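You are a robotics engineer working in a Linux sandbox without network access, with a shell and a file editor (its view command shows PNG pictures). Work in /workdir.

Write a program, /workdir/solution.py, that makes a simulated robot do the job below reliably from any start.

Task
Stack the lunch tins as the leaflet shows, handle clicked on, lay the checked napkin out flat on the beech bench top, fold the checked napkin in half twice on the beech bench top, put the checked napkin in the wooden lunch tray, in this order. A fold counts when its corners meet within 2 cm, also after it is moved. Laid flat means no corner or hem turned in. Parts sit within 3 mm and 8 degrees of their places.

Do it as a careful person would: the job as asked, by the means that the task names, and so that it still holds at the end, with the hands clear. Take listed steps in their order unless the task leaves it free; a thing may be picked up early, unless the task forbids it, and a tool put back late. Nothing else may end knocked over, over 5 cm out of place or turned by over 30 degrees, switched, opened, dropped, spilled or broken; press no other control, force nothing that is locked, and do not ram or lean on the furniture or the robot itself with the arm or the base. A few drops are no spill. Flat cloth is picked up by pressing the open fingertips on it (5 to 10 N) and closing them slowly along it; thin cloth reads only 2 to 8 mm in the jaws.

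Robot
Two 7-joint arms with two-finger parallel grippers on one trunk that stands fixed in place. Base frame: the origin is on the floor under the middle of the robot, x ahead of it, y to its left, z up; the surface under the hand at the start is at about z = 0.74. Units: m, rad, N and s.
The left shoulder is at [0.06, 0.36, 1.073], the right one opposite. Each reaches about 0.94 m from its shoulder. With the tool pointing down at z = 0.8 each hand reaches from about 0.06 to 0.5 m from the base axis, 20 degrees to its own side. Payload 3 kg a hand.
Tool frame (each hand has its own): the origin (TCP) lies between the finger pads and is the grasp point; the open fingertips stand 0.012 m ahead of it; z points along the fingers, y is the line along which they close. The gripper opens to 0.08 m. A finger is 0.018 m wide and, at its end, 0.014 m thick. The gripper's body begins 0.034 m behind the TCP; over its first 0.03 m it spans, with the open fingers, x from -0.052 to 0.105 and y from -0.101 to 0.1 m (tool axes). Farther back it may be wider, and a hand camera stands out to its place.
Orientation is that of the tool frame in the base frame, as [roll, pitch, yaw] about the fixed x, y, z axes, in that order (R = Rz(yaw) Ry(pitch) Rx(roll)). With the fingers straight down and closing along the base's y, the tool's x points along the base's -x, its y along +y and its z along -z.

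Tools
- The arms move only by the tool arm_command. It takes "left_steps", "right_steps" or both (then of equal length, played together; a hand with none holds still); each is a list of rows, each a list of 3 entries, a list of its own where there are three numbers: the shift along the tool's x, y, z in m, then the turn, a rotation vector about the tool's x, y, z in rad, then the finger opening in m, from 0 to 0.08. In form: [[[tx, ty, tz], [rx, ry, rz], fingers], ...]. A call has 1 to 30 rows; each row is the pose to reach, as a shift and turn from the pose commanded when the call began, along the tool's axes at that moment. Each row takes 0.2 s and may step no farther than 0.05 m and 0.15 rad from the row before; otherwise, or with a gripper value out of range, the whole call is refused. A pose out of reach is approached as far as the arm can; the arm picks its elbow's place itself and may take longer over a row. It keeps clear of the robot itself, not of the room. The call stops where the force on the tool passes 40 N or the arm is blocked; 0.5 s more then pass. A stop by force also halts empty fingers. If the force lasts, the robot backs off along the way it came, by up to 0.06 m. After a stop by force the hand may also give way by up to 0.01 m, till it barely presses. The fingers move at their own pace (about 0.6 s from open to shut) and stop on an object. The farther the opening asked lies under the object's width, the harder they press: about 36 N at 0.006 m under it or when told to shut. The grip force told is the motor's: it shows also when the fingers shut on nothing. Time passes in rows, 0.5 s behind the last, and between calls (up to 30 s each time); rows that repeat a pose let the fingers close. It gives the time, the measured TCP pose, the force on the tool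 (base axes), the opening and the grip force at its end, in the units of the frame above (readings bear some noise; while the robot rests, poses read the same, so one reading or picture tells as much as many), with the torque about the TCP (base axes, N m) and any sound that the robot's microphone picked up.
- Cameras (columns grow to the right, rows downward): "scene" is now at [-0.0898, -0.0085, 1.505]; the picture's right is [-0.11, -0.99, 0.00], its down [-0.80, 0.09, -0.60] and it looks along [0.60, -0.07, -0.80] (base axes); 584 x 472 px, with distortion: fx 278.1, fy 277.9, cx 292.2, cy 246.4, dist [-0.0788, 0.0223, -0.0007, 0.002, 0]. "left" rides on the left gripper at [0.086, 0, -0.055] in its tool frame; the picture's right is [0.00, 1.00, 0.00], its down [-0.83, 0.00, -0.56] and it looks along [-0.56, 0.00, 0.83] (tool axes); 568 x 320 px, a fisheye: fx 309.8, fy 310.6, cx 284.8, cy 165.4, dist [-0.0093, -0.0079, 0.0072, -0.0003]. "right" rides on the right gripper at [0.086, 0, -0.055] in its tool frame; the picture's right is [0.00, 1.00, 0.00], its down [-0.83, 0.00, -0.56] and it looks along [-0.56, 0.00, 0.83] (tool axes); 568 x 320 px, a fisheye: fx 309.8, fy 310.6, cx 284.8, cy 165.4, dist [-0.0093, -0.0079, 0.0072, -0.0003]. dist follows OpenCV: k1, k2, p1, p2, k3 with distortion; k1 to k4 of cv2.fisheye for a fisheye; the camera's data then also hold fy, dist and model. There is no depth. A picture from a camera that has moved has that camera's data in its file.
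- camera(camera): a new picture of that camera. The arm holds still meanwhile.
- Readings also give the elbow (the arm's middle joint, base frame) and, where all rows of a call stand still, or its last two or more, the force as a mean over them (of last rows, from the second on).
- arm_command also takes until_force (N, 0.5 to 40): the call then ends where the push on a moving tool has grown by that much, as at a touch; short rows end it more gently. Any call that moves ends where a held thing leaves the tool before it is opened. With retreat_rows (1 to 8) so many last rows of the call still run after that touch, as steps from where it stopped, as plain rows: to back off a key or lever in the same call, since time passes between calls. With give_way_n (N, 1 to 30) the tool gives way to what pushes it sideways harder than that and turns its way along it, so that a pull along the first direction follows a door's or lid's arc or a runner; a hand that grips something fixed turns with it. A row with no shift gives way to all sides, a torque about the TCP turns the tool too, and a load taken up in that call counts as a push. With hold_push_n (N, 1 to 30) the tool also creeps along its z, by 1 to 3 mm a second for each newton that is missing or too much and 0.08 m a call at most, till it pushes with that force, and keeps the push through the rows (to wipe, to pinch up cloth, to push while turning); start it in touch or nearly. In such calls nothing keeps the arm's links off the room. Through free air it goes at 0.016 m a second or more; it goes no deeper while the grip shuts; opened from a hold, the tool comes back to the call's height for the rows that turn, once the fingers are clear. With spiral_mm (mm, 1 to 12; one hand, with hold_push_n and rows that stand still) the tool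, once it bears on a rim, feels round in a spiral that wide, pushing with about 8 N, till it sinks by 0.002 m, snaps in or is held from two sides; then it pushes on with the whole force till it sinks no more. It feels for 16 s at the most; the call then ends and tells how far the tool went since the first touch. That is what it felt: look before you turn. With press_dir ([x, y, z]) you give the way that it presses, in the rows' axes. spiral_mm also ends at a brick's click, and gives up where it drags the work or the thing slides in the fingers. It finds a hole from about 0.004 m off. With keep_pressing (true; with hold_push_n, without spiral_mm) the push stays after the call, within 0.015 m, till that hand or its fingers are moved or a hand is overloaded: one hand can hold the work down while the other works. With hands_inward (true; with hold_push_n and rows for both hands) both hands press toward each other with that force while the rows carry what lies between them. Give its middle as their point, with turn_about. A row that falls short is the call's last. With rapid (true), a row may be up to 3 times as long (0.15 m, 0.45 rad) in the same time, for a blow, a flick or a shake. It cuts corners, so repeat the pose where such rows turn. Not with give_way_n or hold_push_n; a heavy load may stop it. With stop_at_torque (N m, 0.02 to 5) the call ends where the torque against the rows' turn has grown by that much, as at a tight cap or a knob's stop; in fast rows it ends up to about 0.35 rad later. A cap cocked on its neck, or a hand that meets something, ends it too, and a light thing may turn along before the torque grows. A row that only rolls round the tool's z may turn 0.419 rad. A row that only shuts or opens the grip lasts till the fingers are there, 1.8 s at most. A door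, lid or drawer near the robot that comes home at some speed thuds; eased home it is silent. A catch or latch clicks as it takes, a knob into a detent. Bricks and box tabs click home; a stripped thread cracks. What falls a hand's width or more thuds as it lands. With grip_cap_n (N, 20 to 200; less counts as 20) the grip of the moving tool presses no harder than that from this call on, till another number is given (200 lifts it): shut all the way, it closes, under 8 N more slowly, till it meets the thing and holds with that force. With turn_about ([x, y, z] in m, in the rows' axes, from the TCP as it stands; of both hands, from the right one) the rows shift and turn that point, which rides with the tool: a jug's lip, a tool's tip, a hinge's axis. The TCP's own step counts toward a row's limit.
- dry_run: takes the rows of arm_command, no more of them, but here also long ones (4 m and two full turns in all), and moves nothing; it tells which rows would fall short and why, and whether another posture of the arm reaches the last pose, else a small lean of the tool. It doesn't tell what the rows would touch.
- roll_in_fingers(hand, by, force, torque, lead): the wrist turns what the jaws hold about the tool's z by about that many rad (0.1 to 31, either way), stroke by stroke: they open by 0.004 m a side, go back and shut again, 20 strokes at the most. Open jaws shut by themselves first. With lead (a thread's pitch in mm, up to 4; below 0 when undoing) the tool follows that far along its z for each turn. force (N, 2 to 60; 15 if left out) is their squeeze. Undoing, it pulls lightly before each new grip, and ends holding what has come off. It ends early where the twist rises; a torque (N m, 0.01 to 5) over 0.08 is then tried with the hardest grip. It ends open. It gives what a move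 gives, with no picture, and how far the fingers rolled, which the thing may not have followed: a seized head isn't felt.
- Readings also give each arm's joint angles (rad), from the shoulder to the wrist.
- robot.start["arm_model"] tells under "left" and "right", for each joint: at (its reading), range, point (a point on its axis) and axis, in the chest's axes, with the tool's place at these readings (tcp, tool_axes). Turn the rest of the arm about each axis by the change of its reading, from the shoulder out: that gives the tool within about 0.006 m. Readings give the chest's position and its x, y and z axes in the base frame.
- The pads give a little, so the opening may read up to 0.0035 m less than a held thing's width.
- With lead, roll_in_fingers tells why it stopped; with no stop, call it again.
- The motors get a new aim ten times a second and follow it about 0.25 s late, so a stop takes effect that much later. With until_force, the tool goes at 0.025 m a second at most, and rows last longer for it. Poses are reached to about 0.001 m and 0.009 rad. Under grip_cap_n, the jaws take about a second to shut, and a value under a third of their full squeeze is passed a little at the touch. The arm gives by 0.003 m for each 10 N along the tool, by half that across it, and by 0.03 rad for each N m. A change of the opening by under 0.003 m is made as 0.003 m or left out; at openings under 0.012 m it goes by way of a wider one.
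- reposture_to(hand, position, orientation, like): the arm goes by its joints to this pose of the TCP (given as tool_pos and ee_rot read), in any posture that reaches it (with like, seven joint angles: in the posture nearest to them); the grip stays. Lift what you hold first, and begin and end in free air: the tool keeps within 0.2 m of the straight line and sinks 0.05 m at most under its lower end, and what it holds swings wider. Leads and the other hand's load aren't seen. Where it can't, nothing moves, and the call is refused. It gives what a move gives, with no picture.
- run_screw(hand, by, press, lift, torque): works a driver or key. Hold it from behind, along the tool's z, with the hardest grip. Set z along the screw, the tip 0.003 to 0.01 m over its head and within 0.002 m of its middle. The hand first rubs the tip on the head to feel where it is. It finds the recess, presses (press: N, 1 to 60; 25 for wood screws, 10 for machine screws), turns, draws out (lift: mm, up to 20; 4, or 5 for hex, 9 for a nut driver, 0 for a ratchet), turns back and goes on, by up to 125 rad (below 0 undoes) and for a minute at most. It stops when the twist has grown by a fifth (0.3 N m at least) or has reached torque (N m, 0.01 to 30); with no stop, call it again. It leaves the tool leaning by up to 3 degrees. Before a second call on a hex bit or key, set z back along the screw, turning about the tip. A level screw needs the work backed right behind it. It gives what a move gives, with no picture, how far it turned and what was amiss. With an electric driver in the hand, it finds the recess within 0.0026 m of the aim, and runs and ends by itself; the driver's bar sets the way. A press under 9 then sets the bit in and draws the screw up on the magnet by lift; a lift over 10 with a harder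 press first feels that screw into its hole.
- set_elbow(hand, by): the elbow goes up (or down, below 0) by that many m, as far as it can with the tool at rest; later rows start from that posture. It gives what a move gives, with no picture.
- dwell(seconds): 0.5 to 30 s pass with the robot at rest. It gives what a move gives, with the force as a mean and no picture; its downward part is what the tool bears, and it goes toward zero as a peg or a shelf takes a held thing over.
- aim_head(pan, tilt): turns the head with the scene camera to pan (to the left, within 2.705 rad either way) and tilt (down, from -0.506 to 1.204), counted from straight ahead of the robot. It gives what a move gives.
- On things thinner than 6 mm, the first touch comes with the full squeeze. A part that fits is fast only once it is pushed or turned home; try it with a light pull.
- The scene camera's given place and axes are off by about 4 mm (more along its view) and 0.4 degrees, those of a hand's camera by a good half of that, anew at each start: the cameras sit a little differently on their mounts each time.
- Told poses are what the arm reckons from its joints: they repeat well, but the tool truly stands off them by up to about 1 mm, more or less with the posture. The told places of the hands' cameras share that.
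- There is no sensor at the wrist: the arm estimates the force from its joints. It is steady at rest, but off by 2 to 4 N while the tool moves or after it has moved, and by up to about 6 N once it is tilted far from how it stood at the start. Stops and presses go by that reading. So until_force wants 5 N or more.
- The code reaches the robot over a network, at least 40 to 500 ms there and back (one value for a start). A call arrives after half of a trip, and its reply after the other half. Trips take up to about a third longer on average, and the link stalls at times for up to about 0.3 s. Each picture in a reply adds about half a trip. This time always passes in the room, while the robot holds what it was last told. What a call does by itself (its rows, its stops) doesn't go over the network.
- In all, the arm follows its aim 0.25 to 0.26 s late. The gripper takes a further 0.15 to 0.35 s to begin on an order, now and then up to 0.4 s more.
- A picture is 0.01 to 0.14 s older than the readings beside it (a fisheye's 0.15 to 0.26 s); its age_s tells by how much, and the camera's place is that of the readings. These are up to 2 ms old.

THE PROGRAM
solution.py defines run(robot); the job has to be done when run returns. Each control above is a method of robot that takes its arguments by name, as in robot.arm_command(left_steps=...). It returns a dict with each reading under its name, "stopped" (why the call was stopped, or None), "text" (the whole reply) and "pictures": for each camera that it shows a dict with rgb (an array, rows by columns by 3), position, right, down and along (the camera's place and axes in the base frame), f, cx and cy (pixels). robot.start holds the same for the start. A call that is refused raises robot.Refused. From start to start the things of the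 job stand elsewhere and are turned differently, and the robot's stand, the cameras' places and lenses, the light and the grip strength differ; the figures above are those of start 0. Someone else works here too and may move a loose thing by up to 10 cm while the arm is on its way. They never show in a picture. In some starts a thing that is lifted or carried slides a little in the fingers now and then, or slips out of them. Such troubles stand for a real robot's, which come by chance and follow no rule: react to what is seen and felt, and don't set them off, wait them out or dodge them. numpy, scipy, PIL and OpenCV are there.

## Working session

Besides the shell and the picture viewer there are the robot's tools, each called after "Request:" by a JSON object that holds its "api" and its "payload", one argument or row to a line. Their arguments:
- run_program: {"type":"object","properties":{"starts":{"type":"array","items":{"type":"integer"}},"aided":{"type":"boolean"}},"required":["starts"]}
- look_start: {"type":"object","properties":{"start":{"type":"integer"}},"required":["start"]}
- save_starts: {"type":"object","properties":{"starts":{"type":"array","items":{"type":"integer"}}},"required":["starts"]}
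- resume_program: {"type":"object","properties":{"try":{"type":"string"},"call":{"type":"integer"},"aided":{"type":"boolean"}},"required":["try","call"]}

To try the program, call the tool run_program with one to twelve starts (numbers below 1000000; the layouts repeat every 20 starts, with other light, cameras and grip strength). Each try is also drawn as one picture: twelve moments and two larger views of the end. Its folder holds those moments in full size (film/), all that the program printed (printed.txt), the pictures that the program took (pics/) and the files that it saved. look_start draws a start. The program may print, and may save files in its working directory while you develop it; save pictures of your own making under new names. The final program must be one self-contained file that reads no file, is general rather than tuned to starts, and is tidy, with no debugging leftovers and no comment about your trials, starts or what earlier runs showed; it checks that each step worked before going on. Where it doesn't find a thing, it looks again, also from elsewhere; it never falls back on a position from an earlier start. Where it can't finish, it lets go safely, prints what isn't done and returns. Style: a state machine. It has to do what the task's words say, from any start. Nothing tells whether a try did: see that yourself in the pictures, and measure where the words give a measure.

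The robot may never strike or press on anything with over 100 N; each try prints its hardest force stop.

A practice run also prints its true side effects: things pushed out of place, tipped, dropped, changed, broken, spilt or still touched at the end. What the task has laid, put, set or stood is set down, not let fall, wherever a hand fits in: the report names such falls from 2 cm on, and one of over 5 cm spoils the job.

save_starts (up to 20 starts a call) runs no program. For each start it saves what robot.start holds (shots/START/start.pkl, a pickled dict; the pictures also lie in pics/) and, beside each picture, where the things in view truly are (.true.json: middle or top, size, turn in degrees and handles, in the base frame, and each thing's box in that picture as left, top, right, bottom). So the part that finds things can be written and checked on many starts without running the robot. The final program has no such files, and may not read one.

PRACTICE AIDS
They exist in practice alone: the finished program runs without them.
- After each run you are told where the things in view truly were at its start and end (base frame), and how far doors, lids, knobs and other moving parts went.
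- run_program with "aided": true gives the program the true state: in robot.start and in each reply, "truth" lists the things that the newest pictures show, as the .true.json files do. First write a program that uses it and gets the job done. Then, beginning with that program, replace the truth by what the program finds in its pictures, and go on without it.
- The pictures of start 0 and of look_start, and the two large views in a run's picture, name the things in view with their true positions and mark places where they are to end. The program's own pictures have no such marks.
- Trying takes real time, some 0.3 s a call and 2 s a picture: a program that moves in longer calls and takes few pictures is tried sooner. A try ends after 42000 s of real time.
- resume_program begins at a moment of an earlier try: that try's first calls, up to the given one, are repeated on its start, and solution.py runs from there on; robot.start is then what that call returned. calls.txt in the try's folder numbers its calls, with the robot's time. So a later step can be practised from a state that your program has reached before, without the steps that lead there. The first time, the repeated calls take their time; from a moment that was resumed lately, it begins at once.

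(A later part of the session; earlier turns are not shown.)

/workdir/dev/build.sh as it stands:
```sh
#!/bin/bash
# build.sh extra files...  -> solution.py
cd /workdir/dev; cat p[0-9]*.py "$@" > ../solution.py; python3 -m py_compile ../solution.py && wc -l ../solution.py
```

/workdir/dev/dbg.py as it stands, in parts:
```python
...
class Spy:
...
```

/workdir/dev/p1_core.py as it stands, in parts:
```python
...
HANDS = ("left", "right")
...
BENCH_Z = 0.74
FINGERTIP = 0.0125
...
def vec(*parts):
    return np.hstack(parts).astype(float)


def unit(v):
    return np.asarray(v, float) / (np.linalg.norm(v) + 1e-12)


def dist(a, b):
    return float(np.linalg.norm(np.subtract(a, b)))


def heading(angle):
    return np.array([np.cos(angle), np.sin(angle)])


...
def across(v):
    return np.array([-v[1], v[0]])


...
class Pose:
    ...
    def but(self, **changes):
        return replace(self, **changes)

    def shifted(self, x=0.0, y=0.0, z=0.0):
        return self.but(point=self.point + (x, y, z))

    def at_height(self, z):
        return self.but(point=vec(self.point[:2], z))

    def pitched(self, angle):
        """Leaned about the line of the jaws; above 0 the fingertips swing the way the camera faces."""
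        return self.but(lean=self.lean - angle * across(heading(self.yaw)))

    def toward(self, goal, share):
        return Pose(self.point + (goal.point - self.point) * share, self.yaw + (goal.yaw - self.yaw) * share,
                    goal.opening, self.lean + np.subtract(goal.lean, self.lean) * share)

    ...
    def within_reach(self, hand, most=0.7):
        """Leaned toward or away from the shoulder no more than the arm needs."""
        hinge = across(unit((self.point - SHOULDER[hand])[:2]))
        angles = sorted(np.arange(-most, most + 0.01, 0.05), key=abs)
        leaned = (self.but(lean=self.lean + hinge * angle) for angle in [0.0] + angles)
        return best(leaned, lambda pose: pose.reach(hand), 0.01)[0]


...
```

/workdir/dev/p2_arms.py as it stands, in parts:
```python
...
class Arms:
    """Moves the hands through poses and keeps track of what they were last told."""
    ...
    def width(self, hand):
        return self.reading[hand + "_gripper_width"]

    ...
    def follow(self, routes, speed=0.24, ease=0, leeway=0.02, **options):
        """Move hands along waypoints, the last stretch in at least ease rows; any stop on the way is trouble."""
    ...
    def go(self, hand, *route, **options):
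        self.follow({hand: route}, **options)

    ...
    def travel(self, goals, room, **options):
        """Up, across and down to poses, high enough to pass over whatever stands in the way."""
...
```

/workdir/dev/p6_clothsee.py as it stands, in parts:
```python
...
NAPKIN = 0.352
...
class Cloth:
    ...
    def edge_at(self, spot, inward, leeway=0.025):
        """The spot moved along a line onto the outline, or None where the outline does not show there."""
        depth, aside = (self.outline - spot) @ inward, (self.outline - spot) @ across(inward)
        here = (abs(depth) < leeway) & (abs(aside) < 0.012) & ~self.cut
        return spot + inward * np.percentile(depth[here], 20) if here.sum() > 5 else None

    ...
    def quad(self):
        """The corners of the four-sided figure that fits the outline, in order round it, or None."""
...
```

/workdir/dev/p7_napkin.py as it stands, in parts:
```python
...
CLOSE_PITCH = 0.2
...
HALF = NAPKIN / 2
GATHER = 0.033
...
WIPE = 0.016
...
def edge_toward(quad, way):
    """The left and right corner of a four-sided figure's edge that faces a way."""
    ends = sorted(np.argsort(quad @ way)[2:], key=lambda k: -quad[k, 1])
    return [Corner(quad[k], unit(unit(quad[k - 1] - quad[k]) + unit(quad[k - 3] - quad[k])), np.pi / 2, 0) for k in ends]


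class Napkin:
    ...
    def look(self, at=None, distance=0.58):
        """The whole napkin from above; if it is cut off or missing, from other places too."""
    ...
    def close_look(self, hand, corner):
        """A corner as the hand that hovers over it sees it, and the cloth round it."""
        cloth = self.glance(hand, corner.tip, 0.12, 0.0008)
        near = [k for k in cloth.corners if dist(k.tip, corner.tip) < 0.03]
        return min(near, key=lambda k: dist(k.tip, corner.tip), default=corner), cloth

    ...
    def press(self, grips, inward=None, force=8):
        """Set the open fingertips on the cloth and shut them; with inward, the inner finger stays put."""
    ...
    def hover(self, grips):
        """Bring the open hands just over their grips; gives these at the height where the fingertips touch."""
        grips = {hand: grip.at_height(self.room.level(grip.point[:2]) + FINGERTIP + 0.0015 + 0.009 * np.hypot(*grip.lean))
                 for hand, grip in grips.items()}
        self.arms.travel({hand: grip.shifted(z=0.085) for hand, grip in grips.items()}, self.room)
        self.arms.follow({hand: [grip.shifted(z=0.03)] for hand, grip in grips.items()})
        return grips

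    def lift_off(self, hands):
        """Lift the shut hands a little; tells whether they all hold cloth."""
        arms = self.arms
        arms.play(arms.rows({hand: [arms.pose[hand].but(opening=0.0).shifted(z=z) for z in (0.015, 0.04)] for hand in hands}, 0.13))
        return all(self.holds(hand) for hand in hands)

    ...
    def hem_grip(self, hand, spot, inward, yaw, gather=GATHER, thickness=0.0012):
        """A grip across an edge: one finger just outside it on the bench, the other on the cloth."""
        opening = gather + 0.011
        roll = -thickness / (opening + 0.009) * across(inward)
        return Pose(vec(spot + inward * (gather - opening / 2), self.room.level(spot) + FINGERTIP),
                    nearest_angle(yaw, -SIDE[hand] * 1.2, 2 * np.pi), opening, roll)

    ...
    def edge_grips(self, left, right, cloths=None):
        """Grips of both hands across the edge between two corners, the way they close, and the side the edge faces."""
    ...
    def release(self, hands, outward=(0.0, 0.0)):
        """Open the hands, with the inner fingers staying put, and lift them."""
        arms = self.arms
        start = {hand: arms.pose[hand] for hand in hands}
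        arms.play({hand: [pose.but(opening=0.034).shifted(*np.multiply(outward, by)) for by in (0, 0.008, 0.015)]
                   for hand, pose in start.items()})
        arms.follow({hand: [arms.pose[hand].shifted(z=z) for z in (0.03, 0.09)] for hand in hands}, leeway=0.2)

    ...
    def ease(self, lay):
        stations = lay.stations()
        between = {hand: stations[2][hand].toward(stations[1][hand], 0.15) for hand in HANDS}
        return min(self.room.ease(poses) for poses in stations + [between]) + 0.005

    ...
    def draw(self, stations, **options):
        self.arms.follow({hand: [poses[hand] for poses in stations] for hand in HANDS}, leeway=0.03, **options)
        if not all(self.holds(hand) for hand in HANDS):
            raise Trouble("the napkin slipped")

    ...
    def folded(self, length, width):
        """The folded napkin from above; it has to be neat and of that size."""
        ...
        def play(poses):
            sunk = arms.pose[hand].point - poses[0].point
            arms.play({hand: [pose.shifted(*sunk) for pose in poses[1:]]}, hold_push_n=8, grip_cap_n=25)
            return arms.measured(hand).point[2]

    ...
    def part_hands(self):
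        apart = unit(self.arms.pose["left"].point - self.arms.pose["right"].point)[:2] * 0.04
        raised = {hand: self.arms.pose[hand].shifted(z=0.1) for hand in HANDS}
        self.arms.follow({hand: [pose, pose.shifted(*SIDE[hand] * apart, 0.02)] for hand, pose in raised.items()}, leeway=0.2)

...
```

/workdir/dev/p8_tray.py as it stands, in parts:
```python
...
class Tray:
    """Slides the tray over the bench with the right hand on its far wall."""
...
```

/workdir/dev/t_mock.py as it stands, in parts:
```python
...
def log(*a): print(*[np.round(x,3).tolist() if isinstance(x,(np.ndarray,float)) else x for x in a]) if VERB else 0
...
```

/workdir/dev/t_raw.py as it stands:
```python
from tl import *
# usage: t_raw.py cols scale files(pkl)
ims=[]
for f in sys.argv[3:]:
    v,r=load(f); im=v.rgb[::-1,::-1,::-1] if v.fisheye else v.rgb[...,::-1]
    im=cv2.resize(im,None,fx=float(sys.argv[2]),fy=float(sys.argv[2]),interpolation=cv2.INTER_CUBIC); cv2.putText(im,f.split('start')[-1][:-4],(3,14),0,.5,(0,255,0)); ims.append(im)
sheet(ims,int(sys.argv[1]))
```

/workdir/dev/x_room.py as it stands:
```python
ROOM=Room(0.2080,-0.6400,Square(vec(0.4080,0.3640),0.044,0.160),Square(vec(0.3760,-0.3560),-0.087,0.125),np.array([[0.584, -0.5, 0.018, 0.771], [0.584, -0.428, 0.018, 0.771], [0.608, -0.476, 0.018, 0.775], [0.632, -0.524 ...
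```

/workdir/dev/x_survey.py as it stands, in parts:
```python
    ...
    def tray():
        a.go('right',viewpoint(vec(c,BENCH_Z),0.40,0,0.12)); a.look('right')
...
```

View /workdir/dev/a.png

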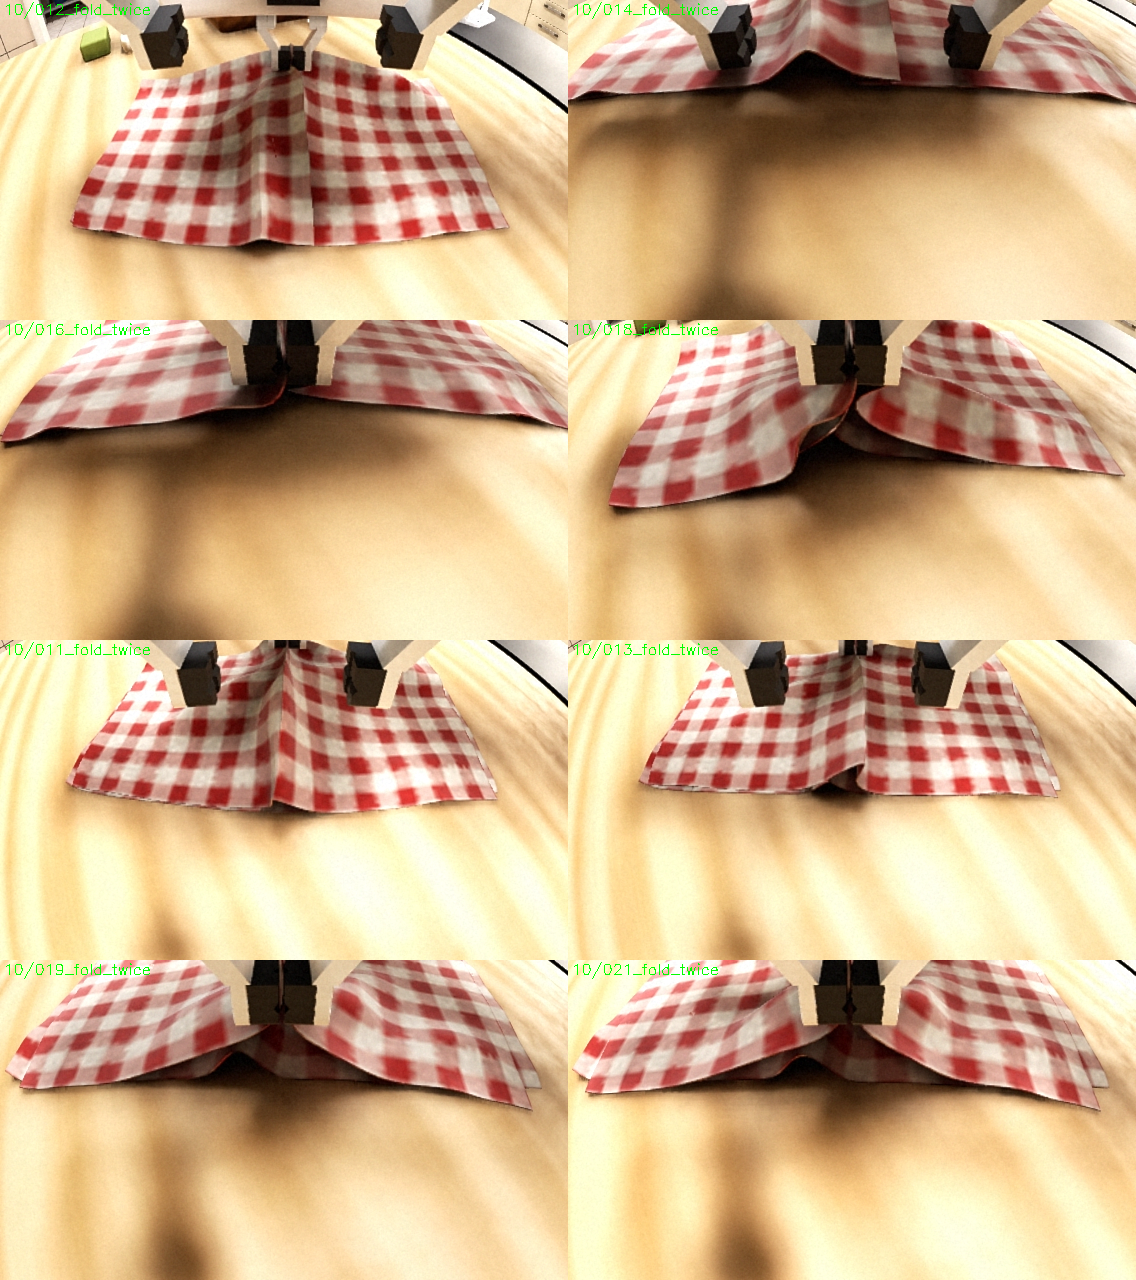

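```bash
cd /workdir/dev
cp p7_napkin.py old_p7_v6.py
cat > x_41.py <<'E'
class TNapkin(Napkin):
    def tuck(s,hand,spot,inward,yaw,t,force,pitch=0.0):
        grip=s.hem_grip(hand,spot,inward,yaw,GATHER,t).pitched(pitch)
        s.press(s.hover({hand:grip}),inward,force)
        return s.arms.width(hand)
    def fold_over(s,way,trials):
        arms=s.arms
        A=edge_toward(s.quad,-way); B=edge_toward(s.quad,way)
        H=min(HANDS,key=lambda h:A[HANDS.index(h)].tip@s.to_fold); S=[h for h in HANDS if h!=H][0]
        grips,inward,side=s.edge_grips(*A)
        for n,(t,force) in enumerate(trials):
            arms.travel({h:g.shifted(*-0.05*heading(g.yaw),0.12) for h,g in grips.items()},s.room)
            corners,cloths=zip(s.close_look('left',A[0]),s.close_look('right',A[1]))
            cloths=dict(zip(HANDS,cloths)); tips=dict(zip(HANDS,[c.tip for c in corners]))
            line=unit(tips[S]-tips[H]); spots={H:tips[H]+line*0.021,S:tips[S]-line*0.021}
            for h in HANDS:
                e=cloths[h].edge_at(spots[h],inward); spots[h]=spots[h] if e is None else e
            log('trial',t,force,'H',H,spots[H],spots[S])
            w=s.tuck(H,spots[H],inward,grips[H].yaw,t,force)
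            if n<len(trials)-1:
                s.lift_off([H]); arms.look(H); log('   jaws',arms.width(H)*1000)
                arms.follow({H:[arms.pose[H].shifted(z=-0.031)]},ease=3); s.release([H],-inward)
        arms.go(H,arms.pose[H].shifted(z=0.008),arms.pose[H].shifted(z=0.008).pitched(CLOSE_PITCH))
        s.tuck(S,spots[S],inward,grips[S].yaw,0.0018,8,CLOSE_PITCH)
        start={h:arms.pose[h].but(opening=0.0) for h in HANDS}
        a0,a1=A[0].tip,A[1].tip; b0,b1=B[0].tip,B[1].tip
        land={}
        for h in HANDS:
            share=(start[h].point[:2]-a0)@unit(a1-a0)/dist(a0,a1)
            land[h]=start[h].but(point=vec(b0+(b1-b0)*share-way*GATHER,BENCH_Z+FINGERTIP+0.007))
        st=[{h:start[h].toward(land[h],share).at_height(BENCH_Z+FINGERTIP+up).within_reach(h,0.3+up) for h in HANDS} for share,up in ((0.03,0.035),(0.25,0.1),(0.5,0.12),(0.77,0.085),(0.95,0.035),(1,0.007))]
        log('ease',[round(s.room.ease(p),3) for p in st],[p.lean for p in st[-1].values()])
        s.draw(st[:3]); log('jaws',[arms.width(h)*1000 for h in HANDS]); arms.look('scene')
        s.draw(st[3:],ease=3); arms.look(H)
        p={h:arms.pose[h] for h in HANDS}
        arms.play({h:[p[h].but(opening=0.03).shifted(*way*by) for by in (0,0.007,0.013,0.013)] for h in HANDS}); arms.look(H)
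        arms.play({h:[p[h].but(opening=0.03).shifted(*way*by,0.001).within_reach(h,0.1) for by in (0.025,0.037,0.05,0.062)] for h in HANDS}); arms.look(H)
        s.to_fold=-way
        s.part_hands(); s.last_seen=(b0+b1)/2-way*0.088
        s.folded(HALF,HALF)
def run(robot):
    r=Spy(robot); r.cloth=1; arms=Arms(r); room=ROOM
    k=TNapkin(arms,room); tray=Tray(arms,room); room.tray=tray.parking
    k.to_fold=across(heading(np.radians(150))); k.last_seen=vec(.565,-.12)
    cloth=k.folded(NAPKIN,HALF)
    way=unit(k.quad[1]-k.quad[0]); way*=np.sign(way[0])
    k.fold_over(way,[(0.0012,8),(0.0018,8),(0.0012,18),(0.0016,12)])
E
./build.sh dbg.py x_room.py x_41.py; cat t_mock.py | head -80
```

```text
2090 ../solution.py
from tl import *
import tl,time
def log(*a): print(*[np.round(x,3).tolist() if isinstance(x,(np.ndarray,float)) else x for x in a]) if VERB else 0
tl.log=log; VERB=len(sys.argv)>2
class Robot:
    class Refused(Exception): pass
    def __init__(s,start): s.start=start; s.r=dict(start); s.t=0
    def arm_command(s,left_steps=None,right_steps=None,**k):
        for h,st in (('left',left_steps),('right',right_steps)):
            if not st: continue
            assert len(st)<=30
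            p=np.array([[0,0,0]]+[q[0] for q in st]); R=Rotation.from_rotvec([[0,0,0]]+[q[1] for q in st])
            assert np.linalg.norm(np.diff(p,axis=0),axis=1).max()<=0.0501,(h,np.linalg.norm(np.diff(p,axis=0),axis=1).max())
            assert (R[:-1].inv()*R[1:]).magnitude().max()<=0.1501; assert all(0<=q[2]<=0.08 for q in st)
            A=Rotation.from_euler('xyz',s.r[h+'_ee_rot']); s.r[h+'_tool_pos']=s.r[h+'_tool_pos']+A.apply(p[-1]); s.r[h+'_ee_rot']=(A*R[-1]).as_euler('xyz'); s.r[h+'_gripper_width']=max(st[-1][2],getattr(s,'w',0.002))
            n=len(st)
        assert not(left_steps and right_steps) or len(left_steps)==len(right_steps)
        s.t+=n*.2+.6; s.r.update(left_wrist_force=[0,0,0],right_wrist_force=[0,0,0],stopped=None,text='',t=s.t); return dict(s.r)
class FV:
    clear=None
    def __init__(s,st): s.st=st
    def sample(s,p,image=0):
        if image is None: return np.ones(p.shape[:2])
        c,a,L,W=s.st; u=(p[...,:2]-c)@heading(a)+L/2; v=(p[...,:2]-c)@across(heading(a))+W/2
        k=(u//CHECK%2+v//CHECK%2).astype(int); col=np.array([[235,232,228],[220,165,160],[170,30,35]])[k]
        return np.where(((u>0)&(u<L)&(v>0)&(v<W))[...,None],col,[215,175,115])
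class N(Napkin):
    def spy(s,h): pass
    def glance(s,hand,at,half,cell=0.0012): return Cloth(Plan(FV(s.st),at,half,0.742,cell))
    def draw_out(s,t):
        super().draw_out(t); s.st=(s.trail_start+s.trail_way*0.34,bearing(s.trail_way)+np.pi/4,.352,.352)
    def lay(s,lay,hands=HANDS):
        super().lay(lay,hands); L=lay.length
        s.st=(lay.middle,lay.angle,.352,.352) if L>.3 else (lay.middle+lay.way*.05,lay.angle+np.pi/4,.33,.33) if L>.2 else (lay.middle,lay.angle,.352,.176) if L>.154 else (lay.middle,lay.angle,.176,.176)
for n in map(int,sys.argv[1].split(',')):
    st=pickle.load(open('../shots/%d/start.pkl'%n,'rb')); rb=Robot(st); arms=Arms(rb); t0=time.time()
    room=find_room(View(st['pictures']['scene'])); T={t['name']:t for t in __import__('json').load(open(glob.glob('../shots/%d/pics/*scene*.true.json'%n)[0]))['things']}
    c=T['green lunch carrier']; b=upright(c['centre'][:2],.752,np.radians(c['yaw']))
    room.posts=np.vstack([room.posts]+[vec(e[:2],.008,.914) for e in b.place(RODS)]+[vec(b.point[:2],.048,.917)])
    step_aside(arms); k=N(arms,room); room.tray=Tray(arms,room).parking; k.st=(k.site,.3,.15,.2)
    try:
        cl=k.flatten(); a=rb.t; k.lay_again(cl); cl=k.look(); cl=k.fold_once(cl); rb.w=.003; k.fold_twice(cl); room.tray=k.berth; k.put_in_tray(); k.let_go()
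        print(n,'ok',round(a),round(rb.t),'cpu',round(time.time()-t0))
    except Trouble as e: import traceback; print(n,e,[f.name for f in traceback.extract_tb(e.__traceback__)])
```

Request:
{"api": "resume_program", "payload": {
  "try": "029_start10",
  "call": 65,
  "aided": true
}}

```text
start 10: the program crashed; ended at 189 s after 48 calls; force stops 0; side effects: lunch napkin is still touched; picture: runs/041_start10/film.png
truly, at the start (base frame, m): green lunch carrier middle [0.339, 0.278, 0.831], turned -87.0 degrees; yellow enamel tin middle [0.305, 0.441, 0.774], turned -87.0 degrees; red enamel tin middle [0.435, 0.448, 0.774], turned -87.0 degrees; white enamel lid middle [0.468, 0.285, 0.767], turned -87.0 degrees; wooden carrier handle middle [0.554, 0.426, 0.76], turned -92.0 degrees; checked napkin middle [0.44, -0.031, 0.77], its own corners [[0.474, -0.049, 0.741], [0.427, -0.156, 0.741], [0.501, -0.035, 0.786], [0.366, 0.106, 0.768]], 20% lying open; beech bench top top [0.58, -0.03, 0.74], turned -90.0 degrees; lunch tray top [0.359, -0.342, 0.745], turned -98.0 degrees; brown prep board middle [0.404, 0.364, 0.746], turned -87.0 degrees; lunch tins leaflet middle [0.776, 0.318, 0.873], turned -79.0 degrees; wooden lunch tray middle [0.359, -0.342, 0.755], turned -98.0 degrees; oblong dish middle [0.61, -0.46, 0.75], turned -90.0 degrees; olive soap middle [0.69, -0.46, 0.754], turned -90.0 degrees
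truly, at the end (base frame, m): green lunch carrier middle [0.339, 0.278, 0.831], turned -87.0 degrees; yellow enamel tin middle [0.305, 0.441, 0.774], turned -87.0 degrees; red enamel tin middle [0.435, 0.448, 0.774], turned -87.0 degrees; white enamel lid middle [0.468, 0.285, 0.767], turned -87.0 degrees; wooden carrier handle middle [0.554, 0.426, 0.76], turned -92.0 degrees; checked napkin middle [0.563, -0.092, 0.744], its own corners [[0.749, -0.095, 0.742], [0.749, -0.106, 0.744], [0.486, 0.026, 0.766], [0.489, 0.032, 0.774]], 46% lying open; beech bench top top [0.58, -0.03, 0.74], turned -90.0 degrees; lunch tray top [0.393, -0.502, 0.745], turned -90.0 degrees; brown prep board middle [0.404, 0.364, 0.746], turned -87.0 degrees; wooden lunch tray middle [0.393, -0.502, 0.755], turned -90.0 degrees; lunch tins leaflet middle [0.776, 0.318, 0.873], turned -79.0 degrees; oblong dish middle [0.61, -0.46, 0.75], turned -90.0 degrees
Traceback (most recent call last):
  File "solution.py", line 2090, in run
    k.fold_over(way,[(0.0012,8),(0.0018,8),(0.0012,18),(0.0016,12)])
    ~~~~~~~~~~~^^^^^^^^^^^^^^^^^^^^^^^^^^^^^^^^^^^^^^^^^^^^^^^^^^^^^
  File "solution.py", line 2067, in fold_over
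    s.tuck(S,spots[S],inward,grips[S].yaw,0.0018,8,CLOSE_PITCH)
    ~~~~~~^^^^^^^^^^^^^^^^^^^^^^^^^^^^^^^^^^^^^^^^^^^^^^^^^^^^^
  File "solution.py", line 2047, in tuck
    s.press(s.hover({hand:grip}),inward,force)
            ~~~~~~~^^^^^^^^^^^^^
  File "solution.py", line 1341, in hover
    self.arms.travel({hand: grip.shifted(z=0.085) for hand, grip in grips.items()}, self.room)
    ~~~~~~~~~~~~~~~~^^^^^^^^^^^^^^^^^^^^^^^^^^^^^^^^^^^^^^^^^^^^^^^^^^^^^^^^^^^^^^^^^^^^^^^^^^
  File "solution.py", line 360, in travel
    return self.follow({hand: [goal] for hand, goal in goals.items()}, **options)
           ~~~~~~~~~~~^^^^^^^^^^^^^^^^^^^^^^^^^^^^^^^^^^^^^^^^^^^^^^^^^^^^^^^^^^^
  File "solution.py", line 345, in follow
    raise Trouble(f"the {hand} hand fell short")
<run_path>.Trouble: the right hand fell short
```

```bash
cd /workdir/dev; cat ../runs/041_start10/log.txt; tail -5 ../runs/041_start10/calls.txt | cut -c1-400; ls ../runs/041_start10; python t_raw.py 2 1.0 ../runs/041_start10/*_fold_over.pkl
```

```text
  berth [0.485, -0.31] 0.0 0.0111
   [2 t=129.8] folded open 0.50 top 0.759 [[759,-118,2],[761,-124,2],[455,43,0],[453,53,1]] P6,10
folded [-1, 1, 3, -8] 0.986
   [4 t=133.8] close_look open 0.50 top 0.759 [[759,-118,2],[761,-124,2],[455,43,0],[453,53,1]] P6,10
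trial 0.0012 8 H left [0.4441, 0.0319] [0.3864, -0.0713]
   [9 t=141] press [('l', 2.5, 14.0, 9)]
   [11 t=142.1] fold_over open 0.47 top 0.797 [[756,-114,2],[758,-120,3],[482,27,44],[485,34,37]] P6,10
   jaws 2.5
   [16 t=147.0] close_look open 0.50 top 0.760 [[756,-114,2],[758,-120,3],[459,47,3],[456,59,0]] P6,12
trial 0.0018 8 H left [0.4415, 0.0348] [0.3853, -0.0637]
   [21 t=155] press [('l', 2.9, 13.8, 8)]
   [23 t=155.6] fold_over open 0.47 top 0.798 [[753,-109,2],[755,-115,3],[478,34,47],[480,43,41]] P6,10
   jaws 2.9
   [28 t=162.6] close_look open 0.50 top 0.759 [[752,-107,2],[754,-114,3],[464,49,9],[456,60,2]] P7,15
trial 0.0012 18 H left [0.4449, 0.0305] [0.3793, -0.0576]
   [33 t=171] press [('l', 3.2, 13.7, 18)]
   [35 t=171.6] fold_over open 0.46 top 0.806 [[749,-95,2],[749,-106,3],[482,28,45],[480,41,49]] P11,13
   jaws 2.9
   [40 t=177.3] close_look open 0.48 top 0.765 [[749,-95,2],[749,-106,3],[477,40,10],[462,57,10]] P11,22
trial 0.0016 12 H left [0.4517, 0.025] [0.3805, -0.0476]
   [45 t=185] press [('l', 13.7, 13.3, 12)]
   [46 t=186] press [('l', 13.7, 13.3, 11)]
109 181.4 s arm_command
110 184.9 s arm_command
111 186.1 s arm_command
112 187.5 s arm_command
113 188.8 s arm_command
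002_folded.pkl
004_close_look.pkl
005_close_look.pkl
011_fold_over.pkl
016_close_look.pkl
017_close_look.pkl
023_fold_over.pkl
028_close_look.pkl
029_close_look.pkl
035_fold_over.pkl
040_close_look.pkl
041_close_look.pkl
calls.txt
film
film.png
log.txt
pics
printed.txt
solution.py
```

View /workdir/dev/a.png

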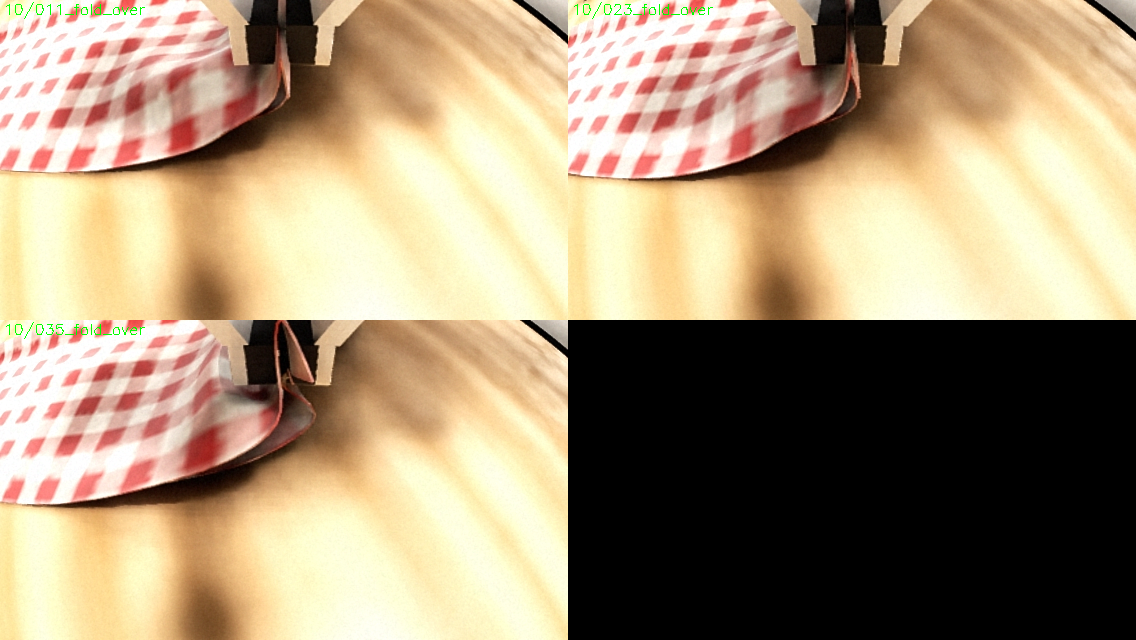

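```bash
cd /workdir/dev; sed -i 's/spots={H:tips\[H\]+line\*0.021,S:tips\[S\]-line\*0.021}/spots={H:tips[H]+line*0.019,S:tips[H]+line*0.152}/; s/k.fold_over(way,.*/k.fold_over(way,[(0.0016,8)])/' x_41.py; ./build.sh dbg.py x_room.py x_41.py
```

```text
2090 ../solution.py
```

Request:
{"api": "resume_program", "payload": {
  "try": "029_start10",
  "call": 65,
  "aided": true
}}

```text
start 10: the program ran to its end; ended at 166 s after 25 calls; force stops 0; side effects: none; picture: runs/042_start10/film.png
truly, at the start (base frame, m): green lunch carrier middle [0.339, 0.278, 0.831], turned -87.0 degrees; yellow enamel tin middle [0.305, 0.441, 0.774], turned -87.0 degrees; red enamel tin middle [0.435, 0.448, 0.774], turned -87.0 degrees; white enamel lid middle [0.468, 0.285, 0.767], turned -87.0 degrees; wooden carrier handle middle [0.554, 0.426, 0.76], turned -92.0 degrees; checked napkin middle [0.44, -0.031, 0.77], its own corners [[0.474, -0.049, 0.741], [0.427, -0.156, 0.741], [0.501, -0.035, 0.786], [0.366, 0.106, 0.768]], 20% lying open; beech bench top top [0.58, -0.03, 0.74], turned -90.0 degrees; lunch tray top [0.359, -0.342, 0.745], turned -98.0 degrees; brown prep board middle [0.404, 0.364, 0.746], turned -87.0 degrees; lunch tins leaflet middle [0.776, 0.318, 0.873], turned -79.0 degrees; wooden lunch tray middle [0.359, -0.342, 0.755], turned -98.0 degrees; oblong dish middle [0.61, -0.46, 0.75], turned -90.0 degrees; olive soap middle [0.69, -0.46, 0.754], turned -90.0 degrees
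truly, at the end (base frame, m): green lunch carrier middle [0.339, 0.278, 0.831], turned -87.0 degrees; yellow enamel tin middle [0.305, 0.441, 0.774], turned -87.0 degrees; red enamel tin middle [0.435, 0.448, 0.774], turned -87.0 degrees; white enamel lid middle [0.468, 0.285, 0.767], turned -87.0 degrees; wooden carrier handle middle [0.554, 0.426, 0.76], turned -92.0 degrees; checked napkin middle [0.676, -0.165, 0.745], its own corners [[0.776, -0.139, 0.741], [0.776, -0.145, 0.741], [0.784, -0.143, 0.745], [0.802, -0.149, 0.757]], 26% lying open; beech bench top top [0.58, -0.03, 0.74], turned -90.0 degrees; lunch tray top [0.393, -0.502, 0.745], turned -90.0 degrees; brown prep board middle [0.404, 0.364, 0.746], turned -87.0 degrees; olive soap middle [0.69, -0.46, 0.754], turned -90.0 degrees; oblong dish middle [0.61, -0.46, 0.75], turned -90.0 degrees; lunch tins leaflet middle [0.776, 0.318, 0.873], turned -79.0 degrees
```

```bash
cd /workdir/dev; cat ../runs/042_start10/log.txt; python t_raw.py 2 1.0 ../runs/042_start10/*_fold_over.pkl $(ls ../runs/042_start10/*_folded.pkl | tail -1)
```

```text
  berth [0.485, -0.31] 0.0 0.0111
   [2 t=129.7] folded open 0.50 top 0.759 [[759,-118,2],[761,-124,2],[455,43,0],[453,53,1]] P6,10
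folded [-1, 1, 2, -9] 0.986
   [4 t=133.6] close_look open 0.50 top 0.759 [[759,-118,2],[761,-124,2],[455,43,0],[453,53,1]] P6,10
trial 0.0016 8 H left [0.4449, 0.0342] [0.3812, -0.0826]
   [9 t=141] press [('l', 2.5, 13.9, 8)]
   [14 t=149] press [('r', 2.5, 14.2, 8)]
ease [np.float64(0.054), np.float64(0.071), 0.078, np.float64(0.054), np.float64(0.014), np.float64(0.015)] [array([-0.31213808, -0.09987291]), array([ 0.16035064, -0.12426226])]
jaws [2.5, 2.5]
   [16 t=150.8] fold_over open 0.28 top 0.883 [[750,-119,2],[752,-125,3],[606,-42,116],[609,-38,116]] P5,6
   [18 t=153.0] fold_over open 0.24 top 0.771 [[755,-122,0],[756,-128,-1],[732,-114,3],[734,-110,2]] S28
   [20 t=159.2] fold_over open 0.24 top 0.779 [[754,-121,2],[755,-127,1],[731,-114,2],[737,-110,37]] S43
   [22 t=160.6] fold_over open 0.24 top 0.781 [[776,-140,2],[776,-146,2],[753,-128,4],[757,-127,38]] S44
   [25 t=166.1] folded open 0.26 top 0.774 [[776,-139,0],[776,-145,0],[784,-143,4],[802,-149,16]] S32
folded [9, -1, 0, 14] 1.0658
```

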